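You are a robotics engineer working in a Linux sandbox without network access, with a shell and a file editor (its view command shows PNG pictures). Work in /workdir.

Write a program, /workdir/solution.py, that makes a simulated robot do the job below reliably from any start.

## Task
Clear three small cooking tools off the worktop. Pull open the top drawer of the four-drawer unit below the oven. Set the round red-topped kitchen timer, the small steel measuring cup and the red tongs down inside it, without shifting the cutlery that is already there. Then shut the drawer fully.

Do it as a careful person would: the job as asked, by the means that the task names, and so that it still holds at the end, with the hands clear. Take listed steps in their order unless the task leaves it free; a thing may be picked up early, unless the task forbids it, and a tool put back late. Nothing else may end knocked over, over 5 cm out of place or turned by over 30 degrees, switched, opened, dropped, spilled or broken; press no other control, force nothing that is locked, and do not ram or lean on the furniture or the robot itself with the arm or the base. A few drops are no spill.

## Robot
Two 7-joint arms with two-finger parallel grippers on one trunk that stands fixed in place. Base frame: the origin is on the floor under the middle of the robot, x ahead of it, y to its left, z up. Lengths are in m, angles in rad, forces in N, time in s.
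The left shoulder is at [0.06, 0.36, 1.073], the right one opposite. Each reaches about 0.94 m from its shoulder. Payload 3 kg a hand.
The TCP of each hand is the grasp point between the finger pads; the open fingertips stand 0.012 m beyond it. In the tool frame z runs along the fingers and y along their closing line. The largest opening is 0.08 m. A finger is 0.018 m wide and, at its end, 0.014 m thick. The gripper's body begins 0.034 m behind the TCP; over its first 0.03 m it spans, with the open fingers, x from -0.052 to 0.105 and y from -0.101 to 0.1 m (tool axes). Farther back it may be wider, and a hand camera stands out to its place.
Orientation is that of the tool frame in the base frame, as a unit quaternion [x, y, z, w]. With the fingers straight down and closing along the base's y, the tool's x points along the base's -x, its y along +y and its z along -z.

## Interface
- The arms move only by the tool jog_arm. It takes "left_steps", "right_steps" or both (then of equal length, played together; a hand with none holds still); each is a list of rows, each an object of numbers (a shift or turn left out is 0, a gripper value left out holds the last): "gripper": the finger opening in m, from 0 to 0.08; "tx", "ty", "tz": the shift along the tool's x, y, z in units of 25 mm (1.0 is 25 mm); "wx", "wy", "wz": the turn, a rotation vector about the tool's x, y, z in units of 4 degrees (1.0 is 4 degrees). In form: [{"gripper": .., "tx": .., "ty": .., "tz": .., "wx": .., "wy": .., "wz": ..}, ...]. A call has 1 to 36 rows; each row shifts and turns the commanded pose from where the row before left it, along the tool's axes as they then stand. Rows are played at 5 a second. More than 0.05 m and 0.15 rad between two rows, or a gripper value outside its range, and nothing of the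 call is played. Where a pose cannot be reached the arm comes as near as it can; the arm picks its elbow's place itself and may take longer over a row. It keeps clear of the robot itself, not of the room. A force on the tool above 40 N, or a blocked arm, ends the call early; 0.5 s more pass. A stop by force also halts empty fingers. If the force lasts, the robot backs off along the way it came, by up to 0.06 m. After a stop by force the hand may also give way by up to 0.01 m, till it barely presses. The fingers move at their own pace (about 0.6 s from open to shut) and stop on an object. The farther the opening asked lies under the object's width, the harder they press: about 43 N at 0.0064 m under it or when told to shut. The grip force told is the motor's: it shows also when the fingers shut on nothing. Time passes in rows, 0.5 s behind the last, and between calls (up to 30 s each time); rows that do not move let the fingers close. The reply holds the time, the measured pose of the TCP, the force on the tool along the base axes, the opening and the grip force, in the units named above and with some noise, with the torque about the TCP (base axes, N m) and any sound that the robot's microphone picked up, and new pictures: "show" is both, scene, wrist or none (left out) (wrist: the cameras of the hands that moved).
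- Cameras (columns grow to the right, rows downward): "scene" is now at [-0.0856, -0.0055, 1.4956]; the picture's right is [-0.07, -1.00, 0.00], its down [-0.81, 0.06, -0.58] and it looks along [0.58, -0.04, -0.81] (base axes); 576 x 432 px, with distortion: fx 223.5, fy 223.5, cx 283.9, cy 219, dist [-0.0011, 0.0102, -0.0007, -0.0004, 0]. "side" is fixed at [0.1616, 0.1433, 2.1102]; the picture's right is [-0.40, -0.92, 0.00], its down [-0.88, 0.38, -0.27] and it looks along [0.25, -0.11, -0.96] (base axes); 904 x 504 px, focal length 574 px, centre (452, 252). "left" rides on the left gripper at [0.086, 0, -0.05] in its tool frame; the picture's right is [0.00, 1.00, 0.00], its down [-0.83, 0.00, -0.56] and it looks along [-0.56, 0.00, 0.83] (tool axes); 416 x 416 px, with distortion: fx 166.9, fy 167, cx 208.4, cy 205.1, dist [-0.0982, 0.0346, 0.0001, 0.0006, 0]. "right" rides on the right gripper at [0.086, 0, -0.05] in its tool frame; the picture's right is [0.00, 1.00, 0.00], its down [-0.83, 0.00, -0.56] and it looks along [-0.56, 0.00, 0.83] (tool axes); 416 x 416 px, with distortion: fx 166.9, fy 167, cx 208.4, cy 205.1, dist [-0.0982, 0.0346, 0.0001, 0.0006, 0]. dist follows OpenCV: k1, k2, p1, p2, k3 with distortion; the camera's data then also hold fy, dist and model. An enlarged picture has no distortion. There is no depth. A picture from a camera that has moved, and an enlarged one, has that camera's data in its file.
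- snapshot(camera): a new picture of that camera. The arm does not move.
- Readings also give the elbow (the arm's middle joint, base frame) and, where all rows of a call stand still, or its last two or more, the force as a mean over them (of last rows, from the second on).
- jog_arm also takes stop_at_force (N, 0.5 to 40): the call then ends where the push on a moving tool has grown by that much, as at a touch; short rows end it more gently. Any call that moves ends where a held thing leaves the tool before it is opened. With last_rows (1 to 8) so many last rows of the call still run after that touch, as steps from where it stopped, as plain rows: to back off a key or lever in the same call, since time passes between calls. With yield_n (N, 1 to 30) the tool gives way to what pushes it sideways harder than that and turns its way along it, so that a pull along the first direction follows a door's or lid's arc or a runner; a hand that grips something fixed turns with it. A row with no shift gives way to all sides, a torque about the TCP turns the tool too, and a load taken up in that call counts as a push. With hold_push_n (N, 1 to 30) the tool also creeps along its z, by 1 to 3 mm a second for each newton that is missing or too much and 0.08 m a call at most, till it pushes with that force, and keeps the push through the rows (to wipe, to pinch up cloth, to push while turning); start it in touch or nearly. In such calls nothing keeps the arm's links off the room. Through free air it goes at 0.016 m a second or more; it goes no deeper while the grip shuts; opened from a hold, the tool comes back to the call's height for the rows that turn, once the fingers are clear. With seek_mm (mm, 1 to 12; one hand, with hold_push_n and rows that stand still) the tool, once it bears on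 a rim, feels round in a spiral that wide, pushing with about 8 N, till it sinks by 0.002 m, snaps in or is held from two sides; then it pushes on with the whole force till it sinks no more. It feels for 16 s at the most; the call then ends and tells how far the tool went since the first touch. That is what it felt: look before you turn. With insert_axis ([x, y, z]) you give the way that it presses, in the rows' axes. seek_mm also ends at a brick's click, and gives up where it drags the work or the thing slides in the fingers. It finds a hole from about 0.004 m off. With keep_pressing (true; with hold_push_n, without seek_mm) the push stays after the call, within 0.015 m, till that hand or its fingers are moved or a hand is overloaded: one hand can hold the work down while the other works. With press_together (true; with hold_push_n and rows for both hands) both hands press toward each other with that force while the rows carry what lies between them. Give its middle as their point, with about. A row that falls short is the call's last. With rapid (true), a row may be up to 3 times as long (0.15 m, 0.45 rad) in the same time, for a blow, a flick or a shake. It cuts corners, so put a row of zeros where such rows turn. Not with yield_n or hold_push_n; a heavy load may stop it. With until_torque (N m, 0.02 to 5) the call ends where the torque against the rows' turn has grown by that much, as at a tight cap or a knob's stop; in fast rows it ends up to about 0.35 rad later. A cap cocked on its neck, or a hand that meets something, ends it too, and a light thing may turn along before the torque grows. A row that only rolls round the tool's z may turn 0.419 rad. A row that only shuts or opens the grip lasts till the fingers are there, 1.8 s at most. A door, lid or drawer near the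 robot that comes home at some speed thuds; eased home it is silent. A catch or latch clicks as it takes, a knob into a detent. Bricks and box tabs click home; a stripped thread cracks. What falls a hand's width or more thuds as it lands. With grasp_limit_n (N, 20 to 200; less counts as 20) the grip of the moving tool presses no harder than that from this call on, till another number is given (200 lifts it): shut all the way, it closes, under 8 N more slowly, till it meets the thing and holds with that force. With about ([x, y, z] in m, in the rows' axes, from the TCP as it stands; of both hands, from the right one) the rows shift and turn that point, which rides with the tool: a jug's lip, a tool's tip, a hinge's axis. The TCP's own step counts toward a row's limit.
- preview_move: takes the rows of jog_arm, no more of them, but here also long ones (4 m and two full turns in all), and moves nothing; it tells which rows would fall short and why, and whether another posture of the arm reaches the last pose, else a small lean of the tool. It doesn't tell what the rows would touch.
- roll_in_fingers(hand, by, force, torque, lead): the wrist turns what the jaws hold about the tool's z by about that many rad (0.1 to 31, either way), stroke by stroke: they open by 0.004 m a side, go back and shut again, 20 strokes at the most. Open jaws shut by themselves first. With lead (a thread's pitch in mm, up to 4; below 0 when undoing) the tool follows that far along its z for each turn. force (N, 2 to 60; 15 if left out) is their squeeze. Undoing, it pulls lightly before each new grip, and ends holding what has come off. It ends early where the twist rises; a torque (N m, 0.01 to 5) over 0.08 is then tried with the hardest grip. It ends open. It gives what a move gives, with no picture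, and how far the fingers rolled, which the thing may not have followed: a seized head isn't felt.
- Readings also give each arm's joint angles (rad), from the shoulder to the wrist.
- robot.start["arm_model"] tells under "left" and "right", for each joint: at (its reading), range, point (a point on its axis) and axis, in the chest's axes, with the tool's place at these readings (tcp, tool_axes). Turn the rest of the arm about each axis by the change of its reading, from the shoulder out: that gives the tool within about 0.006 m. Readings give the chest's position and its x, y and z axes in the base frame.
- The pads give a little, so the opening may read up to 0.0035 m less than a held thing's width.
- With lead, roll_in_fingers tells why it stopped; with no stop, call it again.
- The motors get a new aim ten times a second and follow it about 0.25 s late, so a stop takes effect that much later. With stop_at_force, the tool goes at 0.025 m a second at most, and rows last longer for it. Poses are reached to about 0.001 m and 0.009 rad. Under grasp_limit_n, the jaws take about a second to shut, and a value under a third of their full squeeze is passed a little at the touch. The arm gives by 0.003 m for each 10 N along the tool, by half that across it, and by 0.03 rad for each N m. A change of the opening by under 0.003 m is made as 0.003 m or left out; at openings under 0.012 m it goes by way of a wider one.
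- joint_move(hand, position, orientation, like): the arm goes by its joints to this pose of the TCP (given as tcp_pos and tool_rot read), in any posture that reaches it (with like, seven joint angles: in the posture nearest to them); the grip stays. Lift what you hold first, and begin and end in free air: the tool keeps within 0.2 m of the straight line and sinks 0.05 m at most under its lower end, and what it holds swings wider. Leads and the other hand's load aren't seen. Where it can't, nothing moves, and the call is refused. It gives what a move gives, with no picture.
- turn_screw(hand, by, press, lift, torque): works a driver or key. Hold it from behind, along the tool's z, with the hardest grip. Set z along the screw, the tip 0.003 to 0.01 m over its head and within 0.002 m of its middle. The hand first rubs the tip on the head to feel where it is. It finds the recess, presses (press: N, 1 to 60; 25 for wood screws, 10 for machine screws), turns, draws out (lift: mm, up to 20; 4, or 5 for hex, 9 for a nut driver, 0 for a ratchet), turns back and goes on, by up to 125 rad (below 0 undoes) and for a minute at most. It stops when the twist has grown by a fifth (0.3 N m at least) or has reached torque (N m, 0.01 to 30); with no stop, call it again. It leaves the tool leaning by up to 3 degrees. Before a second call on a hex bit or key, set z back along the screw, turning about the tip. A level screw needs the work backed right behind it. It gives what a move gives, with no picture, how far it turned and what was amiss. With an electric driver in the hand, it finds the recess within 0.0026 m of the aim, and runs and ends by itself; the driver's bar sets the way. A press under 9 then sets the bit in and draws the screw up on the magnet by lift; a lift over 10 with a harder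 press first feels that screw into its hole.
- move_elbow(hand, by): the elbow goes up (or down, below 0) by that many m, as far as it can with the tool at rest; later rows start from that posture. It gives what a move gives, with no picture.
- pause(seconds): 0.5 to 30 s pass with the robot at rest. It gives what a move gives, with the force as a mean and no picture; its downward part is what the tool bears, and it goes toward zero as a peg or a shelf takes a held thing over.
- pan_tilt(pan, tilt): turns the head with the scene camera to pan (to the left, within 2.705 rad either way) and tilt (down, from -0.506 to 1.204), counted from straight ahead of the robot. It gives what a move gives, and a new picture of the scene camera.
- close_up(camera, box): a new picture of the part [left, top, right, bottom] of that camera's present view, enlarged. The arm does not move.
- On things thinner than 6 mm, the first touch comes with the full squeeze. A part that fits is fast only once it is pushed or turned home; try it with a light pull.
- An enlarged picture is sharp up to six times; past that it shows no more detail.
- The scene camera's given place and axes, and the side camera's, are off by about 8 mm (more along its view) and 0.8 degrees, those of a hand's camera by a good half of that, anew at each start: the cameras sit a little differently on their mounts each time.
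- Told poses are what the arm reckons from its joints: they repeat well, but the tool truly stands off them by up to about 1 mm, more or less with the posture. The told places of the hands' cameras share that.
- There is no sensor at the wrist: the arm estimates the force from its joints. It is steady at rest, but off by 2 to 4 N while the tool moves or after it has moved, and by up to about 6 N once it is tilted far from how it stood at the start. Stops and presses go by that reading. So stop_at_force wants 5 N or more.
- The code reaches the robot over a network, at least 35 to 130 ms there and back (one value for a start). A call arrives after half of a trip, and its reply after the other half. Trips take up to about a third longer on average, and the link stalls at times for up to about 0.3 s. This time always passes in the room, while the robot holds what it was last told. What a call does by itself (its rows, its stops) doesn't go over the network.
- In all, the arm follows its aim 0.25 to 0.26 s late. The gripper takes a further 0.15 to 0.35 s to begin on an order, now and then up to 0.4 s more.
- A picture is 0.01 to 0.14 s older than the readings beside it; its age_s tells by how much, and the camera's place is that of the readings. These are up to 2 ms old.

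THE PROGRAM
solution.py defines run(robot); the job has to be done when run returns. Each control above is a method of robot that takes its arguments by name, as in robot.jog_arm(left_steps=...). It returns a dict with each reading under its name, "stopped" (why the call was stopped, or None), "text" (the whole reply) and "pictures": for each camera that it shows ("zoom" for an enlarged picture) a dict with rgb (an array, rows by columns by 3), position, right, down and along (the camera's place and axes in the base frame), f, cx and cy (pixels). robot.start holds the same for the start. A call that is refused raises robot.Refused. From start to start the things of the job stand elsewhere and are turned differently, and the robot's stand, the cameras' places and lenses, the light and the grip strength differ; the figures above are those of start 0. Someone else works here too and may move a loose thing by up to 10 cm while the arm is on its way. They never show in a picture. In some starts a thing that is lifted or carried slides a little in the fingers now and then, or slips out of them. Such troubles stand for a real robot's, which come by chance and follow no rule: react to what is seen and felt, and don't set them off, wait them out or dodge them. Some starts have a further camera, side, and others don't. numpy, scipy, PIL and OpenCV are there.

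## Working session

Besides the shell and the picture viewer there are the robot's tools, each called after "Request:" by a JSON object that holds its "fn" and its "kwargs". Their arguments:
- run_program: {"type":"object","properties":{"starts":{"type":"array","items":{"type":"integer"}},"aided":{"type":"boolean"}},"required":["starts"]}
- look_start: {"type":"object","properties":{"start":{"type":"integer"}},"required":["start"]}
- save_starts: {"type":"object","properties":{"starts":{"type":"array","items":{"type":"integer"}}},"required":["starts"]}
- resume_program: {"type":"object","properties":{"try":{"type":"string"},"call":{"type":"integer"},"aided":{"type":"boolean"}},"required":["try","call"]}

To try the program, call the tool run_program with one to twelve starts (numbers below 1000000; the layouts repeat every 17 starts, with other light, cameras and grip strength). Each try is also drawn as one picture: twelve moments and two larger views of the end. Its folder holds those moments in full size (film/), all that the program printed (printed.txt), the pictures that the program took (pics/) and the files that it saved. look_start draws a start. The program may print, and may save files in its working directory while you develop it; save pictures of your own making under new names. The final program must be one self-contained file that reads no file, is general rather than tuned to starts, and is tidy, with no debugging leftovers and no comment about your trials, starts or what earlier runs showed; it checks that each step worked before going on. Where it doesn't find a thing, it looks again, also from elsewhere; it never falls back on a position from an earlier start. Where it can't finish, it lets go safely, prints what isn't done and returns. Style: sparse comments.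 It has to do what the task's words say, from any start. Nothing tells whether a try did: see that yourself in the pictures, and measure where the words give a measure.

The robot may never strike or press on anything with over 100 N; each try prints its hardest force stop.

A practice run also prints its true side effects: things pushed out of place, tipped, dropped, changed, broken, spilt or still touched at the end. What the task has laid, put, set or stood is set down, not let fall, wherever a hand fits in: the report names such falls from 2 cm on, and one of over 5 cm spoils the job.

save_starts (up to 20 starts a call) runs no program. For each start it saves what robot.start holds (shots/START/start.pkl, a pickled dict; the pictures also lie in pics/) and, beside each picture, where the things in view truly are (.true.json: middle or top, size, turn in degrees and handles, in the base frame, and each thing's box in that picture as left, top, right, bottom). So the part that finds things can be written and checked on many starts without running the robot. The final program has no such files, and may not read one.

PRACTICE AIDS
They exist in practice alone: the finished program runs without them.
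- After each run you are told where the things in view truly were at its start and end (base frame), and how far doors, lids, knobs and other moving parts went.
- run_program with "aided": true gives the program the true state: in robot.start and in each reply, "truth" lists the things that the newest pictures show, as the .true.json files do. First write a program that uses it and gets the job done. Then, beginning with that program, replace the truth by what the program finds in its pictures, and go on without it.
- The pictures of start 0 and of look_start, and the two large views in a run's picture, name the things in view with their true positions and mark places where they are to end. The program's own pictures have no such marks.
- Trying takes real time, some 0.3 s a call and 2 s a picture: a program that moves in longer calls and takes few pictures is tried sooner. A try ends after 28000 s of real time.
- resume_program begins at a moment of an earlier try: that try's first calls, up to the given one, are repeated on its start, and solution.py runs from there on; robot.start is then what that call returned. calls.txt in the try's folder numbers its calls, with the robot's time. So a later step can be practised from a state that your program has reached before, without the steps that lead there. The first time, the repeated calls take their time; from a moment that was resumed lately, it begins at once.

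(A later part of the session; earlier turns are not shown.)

```bash
cd /workdir/dev; wc -l parts/*.py; cat parts/1_geometry.py parts/2_vision.py
```

```text
  171 parts/1_geometry.py
  154 parts/2_vision.py
  251 parts/3_arm.py
  206 parts/4_things.py
  203 parts/5_plan.py
  424 parts/6_job.py
 1409 total
"""Put the kitchen timer, the measuring cup and the tongs into the top drawer and shut it.

Places are given in the kitchen frame, which is found from pictures: its origin is on the floor
under the middle of the shut drawer's handle, x runs into the counter, y to the left and z up.
"""
import contextlib
import itertools
from dataclasses import dataclass

import cv2
import numpy as np
from scipy.spatial.transform import Rotation

# Sizes of the furniture; the drawer's x values hold for the shut drawer.
TOP, UNDER, EDGE = 0.91, 0.87, 0.004
BAR_HEIGHTS, BAR_HALF = (0.797, 0.655, 0.512, 0.410), 0.099
FACE, PANEL_BACK, PANEL_HALF, PANEL_FOOT, PANEL_TOP = 0.038, 0.058, 0.297, 0.727, 0.868
FLOOR, RIM, INNER_FRONT, INNER_BACK, INNER_HALF = 0.76, 0.837, 0.073, 0.552, 0.254
AJAR, TRAVEL = 0.17, 0.475
CUTLERY_TOP = FLOOR + 0.022
PIXEL = 0.0015  # of pictures laid flat


class Trouble(Exception):
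    """A step did not work."""


class Moved(Trouble):
    """A thing is not where it was."""


def pose(x=0.0, y=0.0, z=0.0, yaw=0.0, pitch=0.0, roll=0.0):
    values = np.stack(np.broadcast_arrays(x, y, z, yaw, pitch, roll), -1).astype(float)
    flat = values.reshape(-1, 6)
    out = np.tile(np.eye(4), (len(flat), 1, 1))
    out[:, :3, :3] = Rotation.from_euler("ZYX", flat[:, 3:]).as_matrix()
    out[:, :3, 3] = flat[:, :3]
    return out.reshape(values.shape[:-1] + (4, 4))


def tool(x, y, z, heading, lean=0.0, roll=0.0):
    """Fingers down, camera looking along the heading; a lean swings the fingers that way."""
    return pose(x, y, z, heading, -np.asarray(lean), roll) @ np.diag([-1.0, 1.0, -1.0, 1.0])


def shifted(poses, x=0.0, y=0.0, z=0.0):
    out = np.array(poses)
    out[..., :3, 3] += np.stack(np.broadcast_arrays(x, y, z), -1)
    return out


def backed(poses, by):
    return poses @ pose(z=-by)


def apply(poses, points):
    return points @ np.swapaxes(poses[..., :3, :3], -1, -2) + poses[..., None, :3, 3]


def heading(poses):
    return np.arctan2(-poses[..., 0, 1], poses[..., 1, 1])


def turn_between(a, b):
    return Rotation.from_matrix(a[:3, :3].T @ b[:3, :3]).as_rotvec()


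def distance(a, b):
    return np.linalg.norm(a[..., :3, 3] - b[..., :3, 3], axis=-1)


def grid(*axes):
    return np.stack(np.meshgrid(*axes, indexing="ij")).reshape(len(axes), -1)


def spread(half, step):
    count = round(half / step)
    return np.arange(-count, count + 1) * step


def between(waypoints, step, turn):
    """The poses after the first waypoint, along straight lines through the others."""
    out = []
    for a, b in zip(waypoints, waypoints[1:]):
        spin = turn_between(a, b)
        count = int(np.ceil(max(distance(a, b) / step, np.linalg.norm(spin) / turn, 1)))
        for share in np.arange(1, count + 1) / count:
            at = a + (b - a) * share
            at[:3, :3] = a[:3, :3] @ Rotation.from_rotvec(spin * share).as_matrix()
            out.append(at)
    return np.array(out)


# A solid is a row (x0, x1, y0, y1, z0, z1, r): an upright box whose outline is widened by r.
def box(x0, x1, y0, y1, z0, z1, r=0.0):
    return np.array([[x0, x1, y0, y1, z0, z1, r]])


def gap(points, solids, radii=0.0, wide=0.0, tall=0.0):
    """The least distance from each set of points to the solids, below 0 inside. With radii the
    points are balls; with wide and tall, upright cylinders of that radius and half height."""
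    least = np.full(points.shape[:-2], 1.0)
    x, y, z = np.moveaxis(points, -1, 0).astype(np.float32, order="C")
    for x0, x1, y0, y1, z0, z1, r in np.asarray(solids, np.float32):
        flat = outside(np.maximum(x0 - x, x - x1), np.maximum(y0 - y, y - y1)) - r
        full = outside(flat - wide, np.maximum(z0 - z, z - z1) - tall)
        least = np.minimum(least, (full - radii).min(-1))
    return least


def outside(a, b):
    return np.sqrt(np.maximum(a, 0) ** 2 + np.maximum(b, 0) ** 2) + np.minimum(np.maximum(a, b), 0)


WORKTOP = box(EDGE, 0.8, -0.4, 2.5, UNDER, TOP)
SURROUNDINGS = np.vstack([
    box(-2.0, 1.0, -1.0, -0.33, 0.0, 2.5),               # wall
    box(FACE, 0.8, 0.27, 2.5, 0.0, UNDER),               # cupboards
    box(-0.01, 0.8, 0.6, 2.5, 0.0, UNDER),               # their handles
    box(FACE, 0.8, -0.4, 0.3, 0.0, PANEL_FOOT),          # lower drawers
    box(-0.008, 0.8, -0.11, 0.11, 0.0, 0.663),           # their handles
    box(0.44, 0.9, -0.22, 0.3, TOP, 1.28),               # oven
    box(0.35, 0.9, 0.55, 2.5, TOP, 1.0),                 # things along the back of the worktop
    box(0.32, 0.9, 0.92, 2.5, TOP, 1.1),
])
ROBOT_TABLE = box(-0.19, 0.16, -0.49, 0.49, 0.69, 0.74)  # base frame
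ROBOT_COLUMNS = np.vstack([box(0.06, 0.06, y, y, 0.74, 1.14, 0.085) for y in (-0.36, 0.36)])


def drawer_solids(opened):
    front, back = INNER_FRONT - opened, INNER_BACK - opened
    return np.vstack([
        box(FACE - opened, PANEL_BACK - opened, -PANEL_HALF, PANEL_HALF, PANEL_FOOT, PANEL_TOP),
        box(PANEL_BACK - opened, front, -0.27, 0.27, PANEL_FOOT, RIM),
        box(front, back, INNER_HALF, 0.272, PANEL_FOOT, RIM),
        box(front, back, -0.272, -INNER_HALF, PANEL_FOOT, RIM),
        box(back, back + 0.1, -0.27, 0.27, PANEL_FOOT, RIM),
    ])


def bar_solid(opened):
    return box(-opened, -opened, -BAR_HALF, BAR_HALF, BAR_HEIGHTS[0] - 0.007, BAR_HEIGHTS[0] + 0.007, 0.007)


def box_edges(x0, x1, y0, y1, z0, z1, step=0.018):
    axes = [np.linspace(a, b, int(np.ceil((b - a) / step)) + 1) for a, b in ((x0, x1), (y0, y1), (z0, z1))]
    points = grid(*axes).T
    on_face = np.isclose(points, [x0, y0, z0]) | np.isclose(points, [x1, y1, z1])
    return points[on_face.sum(1) >= 2]


PALM = np.vstack([
    box_edges(-0.026, 0.026, -0.101, 0.101, -0.15, -0.034),
    box_edges(-0.053, 0.04, -0.055, 0.055, -0.15, -0.034),
    box_edges(0.06, 0.105, -0.022, 0.022, -0.085, -0.034),
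])
FINGER = np.vstack([box_edges(-0.009, 0.009, 0.0, 0.014, -0.006, 0.012, 0.009),
                    box_edges(-0.01, 0.01, 0.003, 0.027, -0.034, -0.02)])


def finger_points(width):
    one = FINGER + np.multiply.outer(np.asarray(width), [[0.0, 0.5, 0.0]])
    return np.concatenate([one, one * [1, -1, 1]], -2)


def hand_points(poses, width):
    return np.concatenate([apply(poses, PALM), apply(poses, finger_points(width))], -2)


def hand_gap(poses, width, solids):
    return gap(hand_points(poses, width), solids)


class Picture:
    """A camera's picture. mount corrects the camera's told pose, in the camera's own axes;
    with the gripper's opening given, what its palm and fingers hide counts as unseen."""

    def __init__(self, data, rig, mount=np.eye(4), opening=None):
        self.rig, self.mount, self.opening = rig, mount, opening
        self.rgb = np.asarray(data["rgb"], np.float32)
        self.told = pose(*data["position"])
        self.told[:3, :3] = np.array([data["right"], data["down"], data["along"]]).T
        self.focal = np.array([data["f"], data.get("fy", data["f"])])
        self.centre = np.array([data["cx"], data["cy"]])
        self.dist = data.get("dist", np.zeros(5))

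    @property
    def place(self):
        return self.rig.base @ self.told @ self.mount

    def project(self, points):
        """Pixel places of points; nan where they can't be seen."""
        local = apply(np.linalg.inv(self.place), points)
        x, y = (local[..., i] / np.maximum(local[..., 2], 1e-3) for i in (0, 1))
        k1, k2, p1, p2, k3 = self.dist
        r2 = x * x + y * y
        gain = 1 + r2 * (k1 + r2 * (k2 + r2 * k3))
        bent = np.stack([x * gain + 2 * p1 * x * y + p2 * (r2 + 2 * x * x),
                         y * gain + 2 * p2 * x * y + p1 * (r2 + 2 * y * y)], -1)
        unseen = (local[..., 2] < 0.02) | (r2 > 9)
        if self.opening is not None:
            unseen |= (y > 0.78) | ((y > 0.25) & (np.abs(x) > 5 * self.opening - 0.08))
        return np.where(unseen[..., None], np.nan, bent * self.focal + self.centre)

    def sample(self, image, points):
        """The image's values at a 2-d array of points in space; nan where unseen."""
        pixels = np.clip(np.nan_to_num(self.project(points), nan=-9), -9, 9999).astype(np.float32)
        return cv2.remap(image, pixels[..., 0], pixels[..., 1], cv2.INTER_LINEAR,
                         borderMode=cv2.BORDER_CONSTANT, borderValue=(np.nan,) * 3)

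    def warmth(self):
        """High on wood and low on steel and stone; a colour cast only adds a constant."""
        soft = cv2.GaussianBlur(self.rgb, (0, 0), 0.7) + 8
        return np.log(soft[..., 0] / soft[..., 2])

    def brightness(self):
        return np.log(cv2.GaussianBlur(self.rgb.mean(2), (0, 0), 0.7) + 8)

    def colours(self, points):
        """The colours at a 2-d array of points; nan where unseen, seen at a low angle or hidden by the worktop."""
        colours = self.sample(cv2.GaussianBlur(self.rgb, (0, 0), 0.6), points)
        x, z, eye = points[..., 0], points[..., 2], self.place[:3, 3]
        colours[eye[2] - z < 0.55 * np.hypot(eye[0] - x, eye[1] - points[..., 1])] = np.nan
        for level in (UNDER, TOP):
            colours[(z < UNDER) & (x + (eye[0] - x) * (level - z) / (eye[2] - z) > EDGE - 0.006)] = np.nan
        return colours

    def flat(self, xs, ys, z):
        """The picture laid on a level plane, rows by x and columns by y."""
        return self.colours(np.stack(np.broadcast_arrays(xs[:, None], ys, z), -1))


def contrast(picture, image, pairs, poses, cap):
    """For each pose of a model, how much higher the image is at the first point of its pairs."""
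    scores = []
    for some in np.array_split(poses, len(poses) // 1000 + 1):
        values = picture.sample(image, apply(some, pairs.reshape(-1, 3)))
        scores.append(np.nan_to_num(np.tanh((values[:, 0::2] - values[:, 1::2]) / cap)).mean(1))
    return np.concatenate(scores)


def edge_pairs(ys, offsets):
    """Points on the wood just under the worktop's front edge, and on that edge."""
    return np.array([[[EDGE - d, y, UNDER - d], [EDGE + d, y, UNDER + d]] for y in ys for d in offsets])


def bar_pairs():
    """Points on the wood round the four handles, and on the handles."""
    pairs = []
    for z in BAR_HEIGHTS:
        for y, side in itertools.product(np.linspace(-0.09, 0.09, 9), (-1, 1)):
            pairs.append([[side * 0.01, y, z + side * 0.01], [0, y, z]])
        for d, side in itertools.product((0.004, 0.008, 0.014, 0.022), (-1, 1)):
            pairs.append([[0, side * (BAR_HALF + d), z], [0, side * (BAR_HALF - d), z]])
    return np.array(pairs)


def bar_end_pairs():
    """Points just beyond the ends of the two upper handles, and just on them."""
    return np.array([[[0, side * (BAR_HALF + d), z + up], [0, side * (BAR_HALF - d), z + up]]
                     for z in BAR_HEIGHTS[:2] for side in (-1, 1) for up in (-0.002, 0.002)
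                     for d in (0.0015, 0.003, 0.006, 0.012, 0.02)])


def nudges(x, y, degrees, count):
    x, y, turn = grid(*(np.linspace(-half, half, count) for half in (x, y, np.radians(degrees))))
    return pose(x, y, 0, turn)


def find_counter(picture):
    """Poses on the likeliest lines for the worktop's front edge, with x into the counter."""
    turns, ranges = grid(np.radians(spread(100, 2)), np.arange(0.25, 1.05, 0.01))
    poses = pose(yaw=turns) @ pose(x=ranges)
    scores = contrast(picture, picture.warmth(), edge_pairs(spread(1.2, 0.04), (0.008, 0.02)), poses, 0.3)
    lines = []
    for _ in range(3):
        best = scores.argmax()
        lines.append(poses[best])
        scores[np.hypot(ranges - ranges[best], 0.5 * (turns - turns[best])) < 0.12] = -1
    return lines


def find_unit(picture, guesses):
    """The drawer unit's pose among or near the guesses, and how well its four handles show."""
    image, best = picture.warmth(), None
    for _ in range(2):
        poses = guesses if best is None else best @ nudges(0.012, 0.018, 1.5, 13)
        bars = contrast(picture, image, bar_pairs(), poses, 0.2)
        scores = bars + 0.3 * contrast(picture, image, edge_pairs(spread(0.3, 0.02), (0.006, 0.012)), poses, 0.3)
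        best = poses[scores.argmax()]
    return best, bars[scores.argmax()]


def refine_unit(pictures, pairs, x, y, degrees):
    """The correction to the kitchen frame that fits the pairs best, and the contrast reached."""
    best = np.eye(4)
    for scale in (1.0, 0.25, 0.06):
        poses = best @ np.unique(nudges(x * scale, y * scale, degrees * scale, 15), axis=0)
        scores = np.mean([contrast(p, p.warmth(), pairs, poses, 0.3) for p in pictures], 0)
        best = poses[scores.argmax()]
    return best, scores.max()


CAMERA = pose(0.086, 0.0, -0.05, np.pi / 2, 0.0, np.radians(-34.2))  # a hand's camera in the tool frame
SIGHT = np.array([-0.29, 0.0, 0.957])  # the middle of what it sees past the fingers
PAD_OUTLINE = np.array([[0.009, 0.041, 0.012], [0.009, 0.0495, 0.012], [0.009, 0.0495, -0.0025],
                        [-0.009, 0.0495, -0.0025], [-0.009, 0.041, -0.0025]])


def find_mount(pictures):
    """How a hand's camera sits off its told place, from where the open pads show."""
    pairs = []
    for side in (-1, 1):
        corners = apply(np.linalg.inv(CAMERA), PAD_OUTLINE * [1, side, 1])
        for a, b in zip(corners, corners[1:]):
            out = side * np.cross(b, a) / np.linalg.norm(np.cross(a, b))
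            for point, d in itertools.product(np.linspace(a, b, 8)[1:-1], (0.0005, 0.001)):
                pairs.append([point + d * out, point - d * out])
    best = np.eye(4)
    for half, step, rolls in ((0.012, 0.001, [0]), (0.0015, 0.00025, np.radians(spread(0.8, 0.2)))):
        mounts = best @ pose(*grid(spread(half, step), spread(half, step), spread(2 * half, 2 * step), rolls))
        scores = np.mean([contrast(p, p.brightness(), np.array(pairs), p.place @ np.linalg.inv(mounts), 0.5)
                          for p in pictures], 0)
        best = mounts[scores.argmax()]
    return best, scores.max()
```

```bash
cd /workdir/dev; cat parts/3_arm.py parts/4_things.py
```

```text
class Rig:
    """The robot with its newest readings and the kitchen frame's pose in the base frame."""

    def __init__(self, robot):
        self.robot = robot
        self.state = dict(robot.start)
        self.frame = np.eye(4)
        self.random = np.random.default_rng(0)

    @property
    def base(self):
        return np.linalg.inv(self.frame)

    def call(self, name, **arguments):
        try:
            reply = getattr(self.robot, name)(**arguments)
        except self.robot.Refused as refusal:
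            raise Trouble(f"{name} was refused: {refusal}") from refusal
        self.state.update(reply)
        return reply

    def zoom(self, camera, whole, points):
        """An enlarged picture that just holds the points; whole is the camera's full view."""
        pixels = whole.project(points)
        height, width = whole.rgb.shape[:2]
        pixels = pixels[np.isfinite(pixels).all(1)]
        if not len(pixels):
            return whole
        low = np.clip(pixels.min(0), 0, [width - 70, height - 70])
        high = np.clip(pixels.max(0), low + 70, [width, height])
        reply = self.call("close_up", camera=camera, box=[int(v) for v in (*low, *high)])
        return Picture(reply["pictures"]["zoom"], self, whole.mount, whole.opening)


class Arm:
    REST = np.array([0.0, -0.65, 0.0, 2.15, 0.0, 1.64, 0.0])
    REACH = 0.719  # shoulder to wrist

    def __init__(self, rig, side):
        self.rig, self.side = rig, side
        self.mount = np.eye(4)
        start = rig.robot.start
        model = start["arm_model"][side]
        chest = np.array(start["chest axes"], float).T
        self.zero = np.array(model["at"])
        self.low, self.high = np.array(model["range"]).T
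        self.points = np.array(model["point"]) @ chest.T + start["chest position"]
        axes = np.array(model["axis"]) @ chest.T
        self.axes = axes / np.linalg.norm(axes, axis=1, keepdims=True)
        self.tip = pose(*(chest @ model["tcp"] + start["chest position"]))
        self.tip[:3, :3] = Rotation.from_matrix(chest @ np.array(model["tool_axes"]).T).as_matrix()
        other = -self.points[0, 1]
        self.own = np.vstack([ROBOT_TABLE, box(0.0, 0.42, other, other, 1.25, 1.8, 0.11)])  # with the other arm at rest

    def reading(self, name):
        return np.array(self.rig.state[f"{self.side}_{name}"])

    @property
    def joints(self):
        return self.reading("joint angles")

    @property
    def width(self):
        return float(self.reading("gripper_width"))

    @property
    def at(self):
        told = pose(*self.reading("tcp_pos"))
        told[:3, :3] = Rotation.from_quat(self.reading("tool_rot")).as_matrix()
        return self.rig.base @ told

    @property
    def shoulder(self):
        return apply(self.rig.base, self.points[1:2])[0]

    def forward(self, joints):
        """Tool poses, and a point on and the direction of each joint's axis."""
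        total = np.tile(self.rig.base, joints.shape[:-1] + (1, 1))
        points, axes = [], []
        for i, (point, axis) in enumerate(zip(self.points, self.axes)):
            points.append(total[..., :3, :3] @ point + total[..., :3, 3])
            axes.append(total[..., :3, :3] @ axis)
            angle = (joints[..., i] - self.zero[i])[..., None, None]
            cross = np.cross(np.eye(3), axis)
            total[..., :3, :3] = total[..., :3, :3] @ (
                np.eye(3) + np.sin(angle) * cross + (1 - np.cos(angle)) * (cross @ cross))
            total[..., :3, 3] = points[-1] - total[..., :3, :3] @ point
        return total @ self.tip, np.stack(points, -2), np.stack(axes, -2)

    def solve(self, poses, joints, rounds=12, upright=0.0):
        """Joint angles for many poses from nearby ones, and whether each pose is met."""
        joints = np.array(joints, float)
        for _ in range(rounds):
            now, points, axes = self.forward(joints)
            spin = Rotation.from_matrix(poses[..., :3, :3] @ np.swapaxes(now[:, :3, :3], 1, 2)).as_rotvec()
            error = np.hstack([poses[..., :3, 3] - now[:, :3, 3], 0.25 * spin])
            rates = np.concatenate([np.cross(axes, now[:, None, :3, 3] - points), 0.25 * axes], 2)
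            inverse = rates @ np.linalg.inv(np.swapaxes(rates, 1, 2) @ rates + 1e-4 * np.eye(6))
            drift = -0.05 * ((2 * joints - self.low - self.high) / (self.high - self.low)) ** 9
            drift[:, 2] -= upright * joints[:, 2]
            rest = error - np.einsum("nj,njk->nk", drift, rates)
            change = drift + np.einsum("njk,nk->nj", inverse, rest)
            change *= np.minimum(1, 0.35 / (np.abs(change).max(1, keepdims=True) + 1e-9))
            joints = np.clip(joints + change, self.low + 0.03, self.high - 0.03)
        return joints, np.linalg.norm(error, axis=1) < 0.001

    def slack(self, joints):
        """How far the postures are from a joint limit and from the stretched arm, in rad."""
        limits = np.minimum(joints - self.low, self.high - joints).min(-1)
        return np.minimum(limits, joints[..., 3] - 0.4)

    def postures(self, poses, wrists=(0.0,)):
        """The elbow-up posture with the most slack for each pose; the slack is -1 without one."""
        towards = apply(self.rig.frame, poses[:, :3, 3]) - self.points[0]
        best, most = np.tile(self.REST, (len(poses), 1)), np.full(len(poses), -1.0)
        for wrist, roll in itertools.product(wrists, (-2.2, 0.6)):
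            seeds = np.tile([0.0, 0.4, 0.0, 1.8, wrist, 1.2, roll], (len(poses), 1))
            seeds[:, 0] = np.arctan2(towards[:, 1], towards[:, 0]) * np.sign(self.axes[0, 2])
            joints, _ = self.solve(poses, seeds, 22, upright=0.15)
            joints, met = self.solve(poses, joints, 8)
            slack = np.where(met & (np.abs(joints[:, 2]) < 1.2), self.slack(joints), -1.0)
            best[slack > most] = joints[slack > most]
            most = np.maximum(most, slack)
        return best, most

    def spare_reach(self, poses):
        """What is left of the arm's length with the tool at these poses."""
        offset = poses[..., :3, 3] - 0.207 * poses[..., :3, 2] - self.shoulder
        along = (offset * poses[..., :3, 2]).sum(-1)
        across = np.sqrt(np.maximum((offset ** 2).sum(-1) - along ** 2, 0))
        return self.REACH - np.hypot(along, across - 0.088)

    def link_gap(self, joints, solids):
        """The least distance from the links above the hand to the solids and to the rest of the robot."""
        now, points, axes = self.forward(joints)
        shoulder, bend, elbow, wrist = (points[..., i, :] for i in (1, 2, 3, 4))
        balls = [(shoulder + share * (bend - shoulder), 0.075) for share in (0.3, 0.55, 0.8, 1.0)]
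        balls += [(elbow + share * (wrist - elbow), 0.09 - 0.03 * share) for share in (0.2, 0.4, 0.6, 0.8, 1.0)]
        for sign in (-1, 1):
            balls.append((elbow + sign * 0.055 * axes[..., 3, :], 0.075))
            balls += [(wrist + share * (elbow - wrist) + sign * 0.075 * axes[..., 5, :], 0.055) for share in (0, 0.25)]
        balls += [(now[..., :3, 3] - back * now[..., :3, 2], 0.055) for back in (0.16, 0.2, 0.24)]
        centres, radii = np.stack([c for c, _ in balls], -2), np.array([r for _, r in balls])
        return np.minimum(gap(centres, solids, radii), gap(apply(self.rig.frame, centres), self.own, radii))

    def stand_gap(self, poses, width):
        """The least distance from the hand to the rest of the robot."""
        return hand_gap(self.rig.frame @ poses, width, np.vstack([self.own, ROBOT_COLUMNS + [0, 0, 0, 0, 0, 0, 0.03]]))

    def free(self, joints, solids, width=0.08):
        """The least distance from the whole arm to the solids and to the robot's own stand."""
        poses = self.forward(joints)[0]
        return np.min([hand_gap(poses, width, solids), self.stand_gap(poses, width), self.link_gap(joints, solids)], 0)

    def follow(self, joints, paths):
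        """The postures along many paths of poses at once, and each path's least slack."""
        out, slack = [], self.slack(joints)
        for poses in np.swapaxes(paths, 0, 1):
            joints, met = self.solve(poses, joints, 7)
            slack = np.minimum(slack, np.where(met, self.slack(joints), -1.0))
            out.append(joints)
        return np.stack(out, 1), slack

    def rows(self, poses):
        out = []
        for a, b in zip([self.at, *poses], poses):
            shift = a[:3, :3].T @ (b[:3, 3] - a[:3, 3]) / 0.025
            spin = np.degrees(turn_between(a, b)) / 4
            out.append(dict(zip(("tx", "ty", "tz", "wx", "wy", "wz"), map(float, (*shift, *spin)))))
        return out

    def jog(self, *waypoints, step=0.025, turn=0.1, **options):
        """Go along straight lines; True if a stop ended the move early."""
        poses = between([self.at, *waypoints], step, turn)
        for first in range(0, len(poses), 36):
            rows = self.rows(poses[first:first + 36])
            if self.rig.call("jog_arm", **{f"{self.side}_steps": rows}, **options)["stopped"]:
                return True
        return False

    def move(self, *waypoints, **options):
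        """Go along straight lines through free air and make sure of arriving."""
        for path in (waypoints, waypoints[-1:]):
            if self.jog(*path, **options):
                raise Trouble(f"the {self.side} hand was stopped: {self.rig.state['stopped']}")
            miss = max(distance(self.at, path[-1]), 0.1 * np.linalg.norm(turn_between(self.at, path[-1])))
            if not 0.002 < miss < 0.02:
                break
        if miss > 0.005:
            raise Trouble(f"the {self.side} hand fell short by {miss:.3f} m")

    def can_go(self, *waypoints):
        rows = self.rows(between([self.at, *waypoints], 0.09, 0.6))
        reply = self.rig.call("preview_move", **{f"{self.side}_steps": rows})
        if "every row is in reach" not in reply["text"]: print("  PREVIEW", reply["text"])
        return "every row is in reach" in reply["text"]

    def grip(self, width):
        self.rig.call("jog_arm", **{f"{self.side}_steps": [{"gripper": float(width)}]})
        return self.width

    def swing(self, goal):
        """Go straight in joint space, in pieces short enough to leave the robot no detours."""
        start = self.joints
        count = int(np.ceil(np.abs(goal - start).max() / 0.9)) if np.abs(goal - start).max() > 0.02 else 0
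        for joints in np.linspace(start, goal, count + 1)[1:]:
            target = self.rig.frame @ self.forward(joints)[0]
            reply = self.rig.call("joint_move", hand=self.side, position=target[:3, 3].tolist(), like=joints.tolist(),
                                  orientation=Rotation.from_matrix(target[:3, :3]).as_quat().tolist())
            if reply["stopped"]:
                raise Trouble(f"the {self.side} arm was stopped: {reply['stopped']}")

    def route(self, start, goal, solids):
        """Postures to pass on a clear way from start to goal, or None."""
        at_ends = self.free(np.array([start, goal]), solids)

        def clear(froms, tos):
            passed = np.linspace(*np.broadcast_arrays(froms, tos), 22)
            away = np.linalg.norm(passed[..., None, :] - [start, goal], axis=-1)
            needed = np.minimum((at_ends - 0.006 + 0.02 * away).min(-1), 0.04)
            return (self.free(passed, solids) >= needed).all(0)

        if clear(start, goal):
            return [goal]
        random = self.rig.random
        for noise in (0.2, 0.3, 0.4, 0.5):
            blends = random.dirichlet([0.6, 0.6, 0.4], 150) @ [start, goal, self.REST]
            vias = np.clip(blends + random.normal(0, noise, blends.shape), self.low + 0.1, self.high - 0.1)
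            vias = vias[self.free(vias, solids) > 0.04]
            ways = np.array(list(itertools.product(vias[clear(start, vias)], vias[clear(vias, goal)]))).reshape(-1, 2, 7)
            lengths = np.linalg.norm([ways[:, 0] - start, ways[:, 1] - ways[:, 0], goal - ways[:, 1]], axis=2).sum(0)
            ways = ways[np.argsort(lengths)[:150]]
            for way in ways[clear(ways[:, 0], ways[:, 1])]:
                return [*way, goal]
        return None

    def travel(self, goal, solids):
        way = self.route(self.joints, goal, solids)
        if way is None:
            raise Trouble(f"no clear way for the {self.side} arm")
        for joints in way:
            self.swing(joints)

    def snapshot(self):
        data = self.rig.call("snapshot", camera=self.side)["pictures"][self.side]
        return Picture(data, self.rig, self.mount, self.width)

    def picture(self, points):
        return self.rig.zoom(self.side, self.snapshot(), points)


def redness(colours):
    red, green = colours[..., 0], colours[..., 1]
    return np.clip(((red - green) / (red + green + 20) - 0.22) / 0.2, 0, 1)


def edginess(colours):
    light = np.log(colours.mean(2) + 8)
    return np.tanh(np.hypot(*np.gradient(light)) / 0.1)


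def circle(radius):
    angles = np.linspace(0, 2 * np.pi, 90, endpoint=False)
    return radius * np.column_stack([np.cos(angles), np.sin(angles)])


def both_sides(x, y):
    return np.vstack([np.column_stack(np.broadcast_arrays(x, side * y)) for side in (-1, 1)])


def discs(centres, radius, bottom, top):
    return np.column_stack(np.broadcast_arrays(*np.transpose(centres), radius, bottom, top))


def cylinders(shape, places):
    x, y, radius, bottom, top = shape.T
    points = apply(places, np.column_stack([x, y, (bottom + top) / 2]))
    return dict(points=points, wide=radius, tall=(top - bottom) / 2)


@dataclass(eq=False)
class Thing:
    """A thing to put away. Its own frame lies on what it stands on."""
    name: str
    shape: np.ndarray    # upright discs, with any hollow filled
    outline: np.ndarray  # and with the hollow left open
    balance: float       # x of its centre of mass
    feature: object      # what marks it in a picture laid on the plane ...
    plane: float         # ... at this height:
    marked: np.ndarray   # high at these points
    plain: np.ndarray    # and low at these
    sure: float          # by at least this much
    grips: np.ndarray
    place: np.ndarray = None
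    stored: bool = False

    @property
    def in_drawer(self):
        return self.place is not None and self.place[2, 3] < UNDER

    def solids(self, place):
        x, y, z = apply(place, self.shape[:, :3] * [1, 1, 0]).T
        return np.column_stack([x, x, y, y, z + self.shape[:, 3], z + self.shape[:, 4], self.shape[:, 2]])

    def gap(self, places, solids):
        return gap(solids=solids, **cylinders(self.shape, places))

    def middle(self, places):
        return (places @ pose(self.balance))[..., :3, 3]

    def place_at(self, x, y, z, turn):
        return pose(x, y, z, turn) @ pose(-self.balance)

    def match(self, image, turn):
        """How well the thing's marks fit with its middle at each pixel of a flat feature image."""
        marks = [(points - [self.balance, 0]) @ pose(yaw=turn)[:2, :2].T for points in (self.marked, self.plain)]
        half = int(np.abs(np.vstack(marks)).max() / PIXEL) + 2
        kernel = np.zeros((2 * half + 1,) * 2, np.float32)
        for points, sign in zip(marks, (1, -1)):
            np.add.at(kernel, tuple(np.round(points / PIXEL).astype(int).T + half), sign / len(points))
        return cv2.filter2D(image, -1, kernel, borderType=cv2.BORDER_CONSTANT)

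    def features(self, picture, centre, half):
        xs, ys = (at + spread(half, PIXEL) for at in centre[:2])
        return xs, ys, np.nan_to_num(self.feature(picture.flat(xs, ys, centre[2] + self.plane))).astype(np.float32)

    def seen(self, picture, place):
        """The share of the thing's marks that the picture would show."""
        marks = apply(place, np.pad(self.marked, ((0, 0), (0, 1)), constant_values=self.plane))
        return np.isfinite(picture.colours(marks[None])[..., 0]).mean()

    def find(self, picture, centre, half):
        """The thing's pose in a level square round the centre, or None."""
        xs, ys, image = self.features(picture, centre, half)
        turn = 0.0
        if len(self.shape) > 1:
            for turns in (np.arange(0, 360, 2.5), spread(2, 0.5)):
                turn = max(turn + np.radians(turns), key=lambda angle: self.match(image, angle).max())
        scores = self.match(image, turn)
        row, column = np.unravel_index(scores.argmax(), scores.shape)
        place = self.place_at(xs[row], ys[column], centre[2], turn)
        seen = self.seen(picture, place)
        print("  find", self.name, place[:3, 3].round(3), round(float(scores.max()), 2), round(seen, 2))
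        borne = xs[row] > EDGE or centre[2] < UNDER
        return place if borne and seen > 0.75 and scores.max() > self.sure * (1 + seen) / 2 else None

    def is_gone(self, picture):
        """Whether the picture shows the thing's place well, and the thing not there."""
        xs, _, image = self.features(picture, self.middle(self.place), 0.18)
        middle = slice(len(xs) // 2 - 4, len(xs) // 2 + 5)
        fit = self.match(image, heading(self.place))[middle, middle].max()
        seen = self.seen(picture, self.place)
        print("  shows", self.name, round(float(fit), 2), round(seen, 2))
        return seen > 0.45 and fit < 0.55 * self.sure * seen


def grips(poses, opening, width, cost, squeezes=False):
    """Tool poses with the opening to go on with, the width then held and whether the thing closes up."""
    table = np.zeros(len(poses), [("pose", float, (4, 4)), ("opening", float), ("width", float), ("cost", float),
                                  ("squeezes", bool)])
    table["pose"], table["opening"], table["width"], table["squeezes"] = poses, opening, width, squeezes
    rise = poses[:, 2, 0]  # a lean that lowers the camera spoils its view
    table["cost"] = cost + 0.25 * rise ** 2 + 0.15 * (rise < -0.1)
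    return table


def leans(*degrees):
    return np.radians([0, *degrees, *-np.array(degrees)])


def timer():
    shape = discs([[0, 0]], 0.031, 0, 0.058)
    turn, lean = grid(np.radians(np.arange(0, 360, 15)), leans(15, 30, 42, 54))
    return Thing("the timer", shape, shape, 0.0, redness, 0.053,
                 np.vstack([circle(r) for r in (0.012, 0.02, 0.024, 0.026)]),
                 np.vstack([circle(r) for r in (0.031, 0.033, 0.036)]), 0.62,
                 grips(tool(0, 0, 0.032 + 0.011 * np.minimum(np.abs(lean), 0.9), turn, lean), 0.08, 0.062, 0.0))


def cup():
    along, turn, lean = grid([0.072, 0.092, 0.11], [0, np.pi], leans(15, 30, 45))
    by_handle = grips(tool(along, 0, 0.05, turn, lean), 0.046, 0.019, along - 0.07)
    angle, turn, lean = grid(np.radians(np.arange(45, 316, 22.5)), [-np.pi / 2, np.pi / 2], leans(20, 35))
    by_rim = grips(pose(yaw=angle) @ tool(0.037, 0, 0.043, turn, lean), 0.026, 0.004, 0.25)
    shape = np.vstack([discs([[0, 0]], 0.039, 0, 0.052),
                       discs([[x, 0] for x in np.linspace(0.05, 0.116, 6)], 0.011, 0.048, 0.052)])
    handle = np.linspace(0.047, 0.115, 40)
    return Thing("the measuring cup", shape, shape, 0.02, edginess, 0.051,
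                 np.vstack([circle(0.038), circle(0.039), both_sides(handle, 0.0095)]),
                 np.vstack([circle(0.045), circle(0.048), both_sides(handle, 0.016)]), 0.4,
                 np.concatenate([by_handle, by_rim]))


def tongs():
    flare = 0.107

    def half(along):
        return 0.0053 + flare * along

    def arms(along, out=0.0):
        return both_sides(along, half(along) + out)

    along, turn, lean = grid([0.04, 0.065, 0.09, 0.12, 0.15], [0, np.pi], leans(15, 30, 45))
    by_both = grips(tool(along, 0, 0.018, turn, lean), 2 * half(along) + 0.022, 0.013, 15 * (along - 0.11) ** 2, True)
    along, side, turn, lean = grid([0.125, 0.155, 0.237], [-1, 1], [0, np.pi], leans(15, 30, 45))
    by_one = grips(tool(along, side * half(along), np.where(along > 0.2, 0.027, 0.02), turn + side * flare, lean),
                   0.018, 0.004, 0.15 + 10 * (along - 0.13) ** 2)
    spine, red, steel = np.r_[0:0.24:0.02], np.r_[0.028:0.166:0.002, 0.22:0.262:0.002], np.r_[0.176:0.208:0.002]
    shape = np.vstack([discs([[x, 0] for x in spine], np.maximum(half(spine) + 0.004, 0.012), 0, 0.03),
                       discs(arms(np.array([0.235, 0.248, 0.261])), 0.007, 0, 0.03)])
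    return Thing("the tongs", shape, discs(arms(np.r_[-0.005:0.27:0.01]), 0.003, 0, 0.03), 0.13, redness, 0.018,
                 np.vstack([arms(red), circle(0.006)[::5]]),
                 np.vstack([arms(red, 0.011), arms(steel), arms(red[40:], -0.011)]), 0.55,
                 np.concatenate([by_both, by_one]))


class Contents:
    """What covers the open drawer's smooth floor, put together from pictures."""

    def __init__(self, opened):
        self.xs = np.arange(INNER_FRONT + 0.016, INNER_BACK - 0.016, PIXEL) - opened
        self.ys = spread(INNER_HALF - 0.018, PIXEL)
        self.front = PANEL_BACK - opened
        self.covered = np.ones((len(self.xs), len(self.ys)), bool)
        self.slant = np.full(self.covered.shape, np.inf)
        self.distance = np.zeros(self.covered.shape)

    def add(self, picture):
        light = np.log(picture.flat(self.xs, self.ys, FLOOR + 0.008).mean(2) + 8)
        detail = np.abs(cv2.GaussianBlur(light, (5, 5), 0.7) - cv2.GaussianBlur(light, (9, 9), 1.6))
        x, y, z = picture.place[:3, 3]
        in_front = self.xs + (x - self.xs) * (PANEL_TOP - FLOOR) / (z - FLOOR) < self.front + 0.008
        slant = np.hypot(0.5 * (self.xs[:, None] - x), self.ys - y)
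        better = np.isfinite(detail) & ~in_front[:, None] & (slant < self.slant)
        if better.any():
            self.covered[better] = detail[better] > max(0.016, 7 * np.median(detail[better]))
            self.slant[better] = slant[better]
        self.outline()

    def outline(self):
        joined = cv2.morphologyEx(self.covered.astype(np.uint8), cv2.MORPH_CLOSE, np.ones((15, 5)))
        _, labels, stats, _ = cv2.connectedComponentsWithStats(joined)
        joined[stats[labels, cv2.CC_STAT_AREA] < 50] = 0
        self.distance = cv2.distanceTransform(1 - joined, cv2.DIST_L2, 5) * PIXEL

    def unseen(self):
        """Points of the floor within a hand's reach that no picture has shown."""
        points = grid(self.xs, self.ys, [FLOOR]).T[np.isinf(self.slant).ravel()]
        return points[points[:, 0] < 0.06]

    def gap(self, points, wide=0.0, tall=0.0):
        """The least distance from each set of points (or upright cylinders) to the contents."""
        row, column = (np.clip(np.round((points[..., i] - axis[0]) / PIXEL), 0, len(axis) - 1).astype(int)
                       for i, axis in enumerate((self.xs, self.ys)))
        return outside(self.distance[row, column] - wide, points[..., 2] - tall - CUTLERY_TOP).min(-1)
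```

```bash
cd /workdir/dev; cat parts/5_plan.py
```

```text
APPROACH = 0.075
BLOCKED = 10.0
NOTHING = np.zeros((0, 7))


def strain(*shares):
    """The cost of the tightest of some clearances, each given as a share of what is ample."""
    least = np.min(shares, 0)
    return np.where(least > 0.1, 1 - np.sqrt(np.clip(least, 0, 1)), BLOCKED)


@dataclass(eq=False)
class Carry:
    """A way to pick a thing up and set it down in the drawer."""
    arm: Arm
    thing: Thing
    idea: np.ndarray    # the spot's x, y and z, how far the thing is turned, and the number of the grip
    joints: np.ndarray  # the posture in which the hand starts its approach
    high: np.ndarray    # the thing's poses from lifted to over the drawer,
    low: np.ndarray     # from let down into it to over the spot,
    spot: np.ndarray    # and on the spot
    away: np.ndarray    # the empty hand's poses after that
    cost: float

    @property
    def grip(self):
        return self.thing.grips[int(self.idea[4])]


class Planner:
    """Tries many grips and spots for one arm and one thing, and keeps those that leave room."""

    def __init__(self, arm, thing, furniture, others, contents):
        self.arm, self.thing, self.contents = arm, thing, contents
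        self.solids = np.vstack([furniture, others])
        self.near = np.vstack([furniture[:6], others[others[:, 4] < UNDER]])
        self.pick_costs = np.full(len(thing.grips), BLOCKED)
        self.hovers, self.holds = np.zeros((2, len(thing.grips), 7))
        self.rate_picks()

    def rate_picks(self):
        """Each grip's cost where the thing lies, with the postures before and after the approach."""
        arm, thing = self.arm, self.thing
        tools = thing.place @ thing.grips["pose"]
        approach = np.stack([backed(tools, APPROACH * share) for share in (1, 0.6, 0.3, 0)], 1)
        hand, palm = hand_points(approach, thing.grips["opening"][:, None]), apply(tools, PALM)
        room = np.min([gap(hand, self.solids[1:]).min(1), gap(hand, WORKTOP).min(1) + 0.012, gap(palm, WORKTOP)], 0)
        keep = (gap(palm, thing.solids(thing.place)) > 0) & (room > 0.001) & (arm.spare_reach(approach).min(1) > 0.002)
        if keep.any():
            self.hovers[keep], slack = arm.postures(approach[keep, 0])
            along, later = arm.follow(self.hovers[keep], approach[keep, 1:])
            self.holds[keep] = along[:, -1]
            self.pick_costs[keep] = thing.grips["cost"][keep] + strain(
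                room[keep] / 0.012, slack / 0.25, later / 0.25, arm.link_gap(along[:, -1], self.solids) / 0.04)

    def draw(self, level, count=120000):
        """Random ideas with the hand in the open part of the drawer; many lie square to it."""
        random, start = self.arm.rig.random, heading(self.thing.place)
        usable = (self.pick_costs < BLOCKED) & ~(self.thing.grips["squeezes"] & (level > FLOOR))
        if not usable.any():
            return np.zeros((0, 5))
        picks = random.choice(np.flatnonzero(usable), count)
        turns = start + random.uniform(-4.5, 4.5, count)
        square = np.round(turns / np.pi) * np.pi + random.normal(0, 0.05, count)
        turns = np.where(random.random(count) < 0.3, square, turns)
        hands = random.uniform([self.contents.front + 0.03, -INNER_HALF], [-0.01, INNER_HALF], (count, 2))
        spots = hands - (pose(yaw=turns) @ self.thing.grips["pose"][picks])[:, :2, 3]
        return np.column_stack([spots, np.full(count, level), turns - start, picks])

    def unpack(self, ideas):
        spots = pose(*ideas[:, :3].T, heading(self.thing.place) + ideas[:, 3])
        return spots, self.thing.grips[ideas[:, 4].astype(int)]

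    def floor_room(self, spots, grips):
        filled, hollow = (self.contents.gap(**cylinders(s, spots)) for s in (self.thing.shape, self.thing.outline))
        return np.where(spots[:, 2, 3] > FLOOR, 1.0, np.where(grips["squeezes"], filled, hollow))

    def wall_room(self, spots, _):
        return self.thing.gap(spots, self.near)

    def hand_room(self, spots, grips):
        hand = hand_points(spots @ grips["pose"], grips["opening"])
        return np.minimum(gap(hand, self.near), self.contents.gap(hand) + 0.004)

    def rate(self, ideas):
        """The cost of each idea as far as its pick and its spot tell."""
        spots, grips = self.unpack(ideas)
        costs = self.pick_costs[ideas[:, 4].astype(int)] + 0.02 * np.abs(ideas[:, 3])
        costs += strain(self.arm.spare_reach(spots @ grips["pose"]) / 0.012)
        for room, most in ((self.floor_room, 90000), (self.wall_room, 30000), (self.hand_room, 9000)):
            some, rest = np.split(np.flatnonzero(costs < BLOCKED), [most])
            costs[some] += strain(room(spots[some], grips[some]) / 0.016)
            costs[rest] = BLOCKED
        return costs

    def improve(self, ideas):
        for noise in (0.006, 0.003, 0.0015):
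            tries = ideas + self.arm.rig.random.normal(0, noise, (8, *ideas.shape)) * [1, 1, 0, 10, 0]
            tries[0] = ideas
            costs = np.array([self.rate(some) for some in tries])
            ideas = tries[costs.argmin(0), np.arange(len(ideas))]
        return ideas, costs.min(0)

    def ways_in(self, spots, grips):
        """Low ways to over the spots from where the thing can be let down: clear of the worktop's
        edge, and swivelled about the hand if it would not fit otherwise. Also gives those swivels."""
        thing, swivels = self.thing, leans(25, 45, 65)[:, None]
        ends = shifted(spots, z=min(CUTLERY_TOP + 0.022, UNDER - 0.02 - thing.shape[:, 4].max()) - spots[:, 2, 3])
        pivots = pose(*(ends @ grips)[:, :2, 3].T)
        held = np.linalg.inv(pivots) @ ends
        turned = pivots @ pose(yaw=swivels) @ held
        body = cylinders(thing.shape, turned)
        depth = np.maximum((body["points"][..., 0] + body["wide"]).max(-1), apply(turned @ grips, PALM)[..., 0].max(-1))
        outs = np.maximum(depth - EDGE + 0.016, 0)
        entries = shifted(turned, x=-outs)
        room = np.minimum(thing.gap(entries, self.near), gap(apply(entries @ grips, PALM), self.near))
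        best = (np.minimum(room, 0.012) - 0.002 * np.abs(swivels)).argmax(0)
        out, swivel, shares = outs[best, np.arange(len(spots))], swivels[best, 0], np.linspace(1, 0, 5)[:, None]
        return np.swapaxes(pivots @ pose(x=-out * shares, yaw=swivel * shares) @ held, 0, 1), swivel

    def ways_over(self, entries, turns, grips):
        """Level ways to over the entries, above the worktop or the drawer all along and no higher than needed."""
        thing = self.thing
        start, ends = thing.middle(thing.place), thing.middle(entries)
        corner = np.broadcast_to([0.07, min(start[1], 0.17), 0], ends.shape)
        legs = np.vstack([np.linspace(start, corner, 7), np.linspace(corner, ends, 5)[1:]])
        turns = heading(thing.place) + np.linspace(0, turns, len(legs))
        ways = np.swapaxes(thing.place_at(legs[..., 0], legs[..., 1], TOP, turns), 0, 1)
        lifts = np.full(len(ways), 0.085)
        for lift in (0.055, 0.035):
            lifted = shifted(ways[:, 1:], z=lift)
            room = np.minimum(thing.gap(lifted, self.solids), gap(apply(lifted @ grips[:, None], PALM), self.solids))
            lifts[room.min(1) > 0.02] = lift
        return shifted(ways, z=lifts[:, None]), lifts

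    def work_out(self, ideas):
        """The carries that the arm can make of these ideas."""
        arm, thing = self.arm, self.thing
        ideas, costs = self.improve(ideas)
        (spots, grips), picks = self.unpack(ideas), ideas[:, 4].astype(int)
        low, swivels = self.ways_in(spots, grips["pose"])
        high, lifts = self.ways_over(low[:, 0], ideas[:, 3] + swivels, grips["pose"])
        passed = np.concatenate([high, (high[:, -1:] + low[:, :1]) / 2, low], 1)
        tools, last = passed @ grips["pose"][:, None], spots @ grips["pose"]
        away = [backed(last, APPROACH * share) for share in (0.3, 0.6, 1)]
        away = np.stack([*away, shifted(away[-1], z=np.maximum(0.97 - away[-1][:, 2, 3], 0))], 1)
        room = np.min([thing.gap(passed[:, 1:], self.solids).min(1),
                       hand_gap(tools[:, 1:], grips["width"][:, None], self.solids).min(1),
                       hand_gap(away, grips["opening"][:, None], self.solids).min(1)], 0)
        tools = np.concatenate([tools, last[:, None], away], 1)
        along, slack = arm.follow(self.holds[picks], tools)
        links = np.minimum(arm.link_gap(along, self.solids), arm.stand_gap(tools, 0.08)).min(1)
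        costs += strain(room / 0.012, slack / 0.25, links / 0.04) + 2 * (lifts - 0.035)
        costs += 0.7 * distance(low[:, 0], low[:, -1]) - 0.3 * np.minimum(thing.middle(low[:, 0])[:, 0] + 0.1, 0)
        costs += 3 * (ideas[:, 2] > FLOOR)
        return [Carry(arm, thing, ideas[i], self.hovers[picks[i]], high[i], low[i], spots[i], away[i], costs[i])
                for i in np.flatnonzero(costs < BLOCKED)]

    def carries(self, level, earlier, count=60):
        """Good and well spread ways to spots on that level; earlier carries are tried again."""
        known = [carry.idea for carry in earlier if carry.arm is self.arm and carry.idea[2] == level]
        ideas = np.vstack([*known, self.draw(level)])
        if not len(ideas):
            return []
        costs = self.rate(ideas) - 0.5 * (np.arange(len(ideas)) < len(known))
        ideas, found = ideas[self.spread_out(ideas, costs + 0.5)], []
        for first in range(0, min(len(ideas), 9 * count), 3 * count):
            if len(found) < count:
                found += self.work_out(ideas[first:first + 3 * count])
        ideas, costs = np.array([c.idea for c in found]).reshape(-1, 5), np.array([c.cost for c in found])
        return [found[i] for i in self.spread_out(ideas, costs)[:count]]

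    def spread_out(self, ideas, costs):
        """The feasible ideas, cheap ones first, with those put back that repeat a place and turn."""
        order = np.argsort(costs)[:np.count_nonzero(costs < BLOCKED)]
        turns = np.mod(ideas[order, 3], 2 * np.pi) * (len(self.thing.shape) > 1)
        repeats, seen = np.zeros(len(order)), {}
        for i, cell in enumerate(map(tuple, np.floor(np.column_stack([ideas[order, :2], turns]) / [0.03, 0.025, 0.35]))):
            repeats[i] = seen[cell] = seen.get(cell, -1) + 1
        return order[np.argsort(0.25 * repeats + costs[order], kind="stable")]


def clash(earlier, later):
    """For each pair of carries, what the earlier one's thing lying at its spot costs the later one."""
    thing = later[0].thing
    places = np.array([[*carry.low, carry.spot] for carry in later])
    grips = np.array([[carry.grip] for carry in later])
    hands = hand_points(places[:, ::5] @ grips["pose"], grips["opening"])
    solids = [carry.thing.solids(carry.spot) for carry in earlier]
    return np.array([strain(thing.gap(places, s).min(1) / 0.016, gap(hands, s).min(1) / 0.016) for s in solids])


def best_together(pools):
    """One carry from each pool, to be made in that order, and their joint cost."""
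    def laid(values, *axes):
        return np.expand_dims(values, tuple(set(range(len(pools))) - set(axes)))

    total = sum(laid(np.array([carry.cost for carry in pool]), i) for i, pool in enumerate(pools))
    for i, j in itertools.combinations(range(len(pools)), 2):
        total = total + laid(clash(pools[i], pools[j]), i, j)
    return [pool[i] for pool, i in zip(pools, np.unravel_index(total.argmin(), total.shape))], total.min()
```

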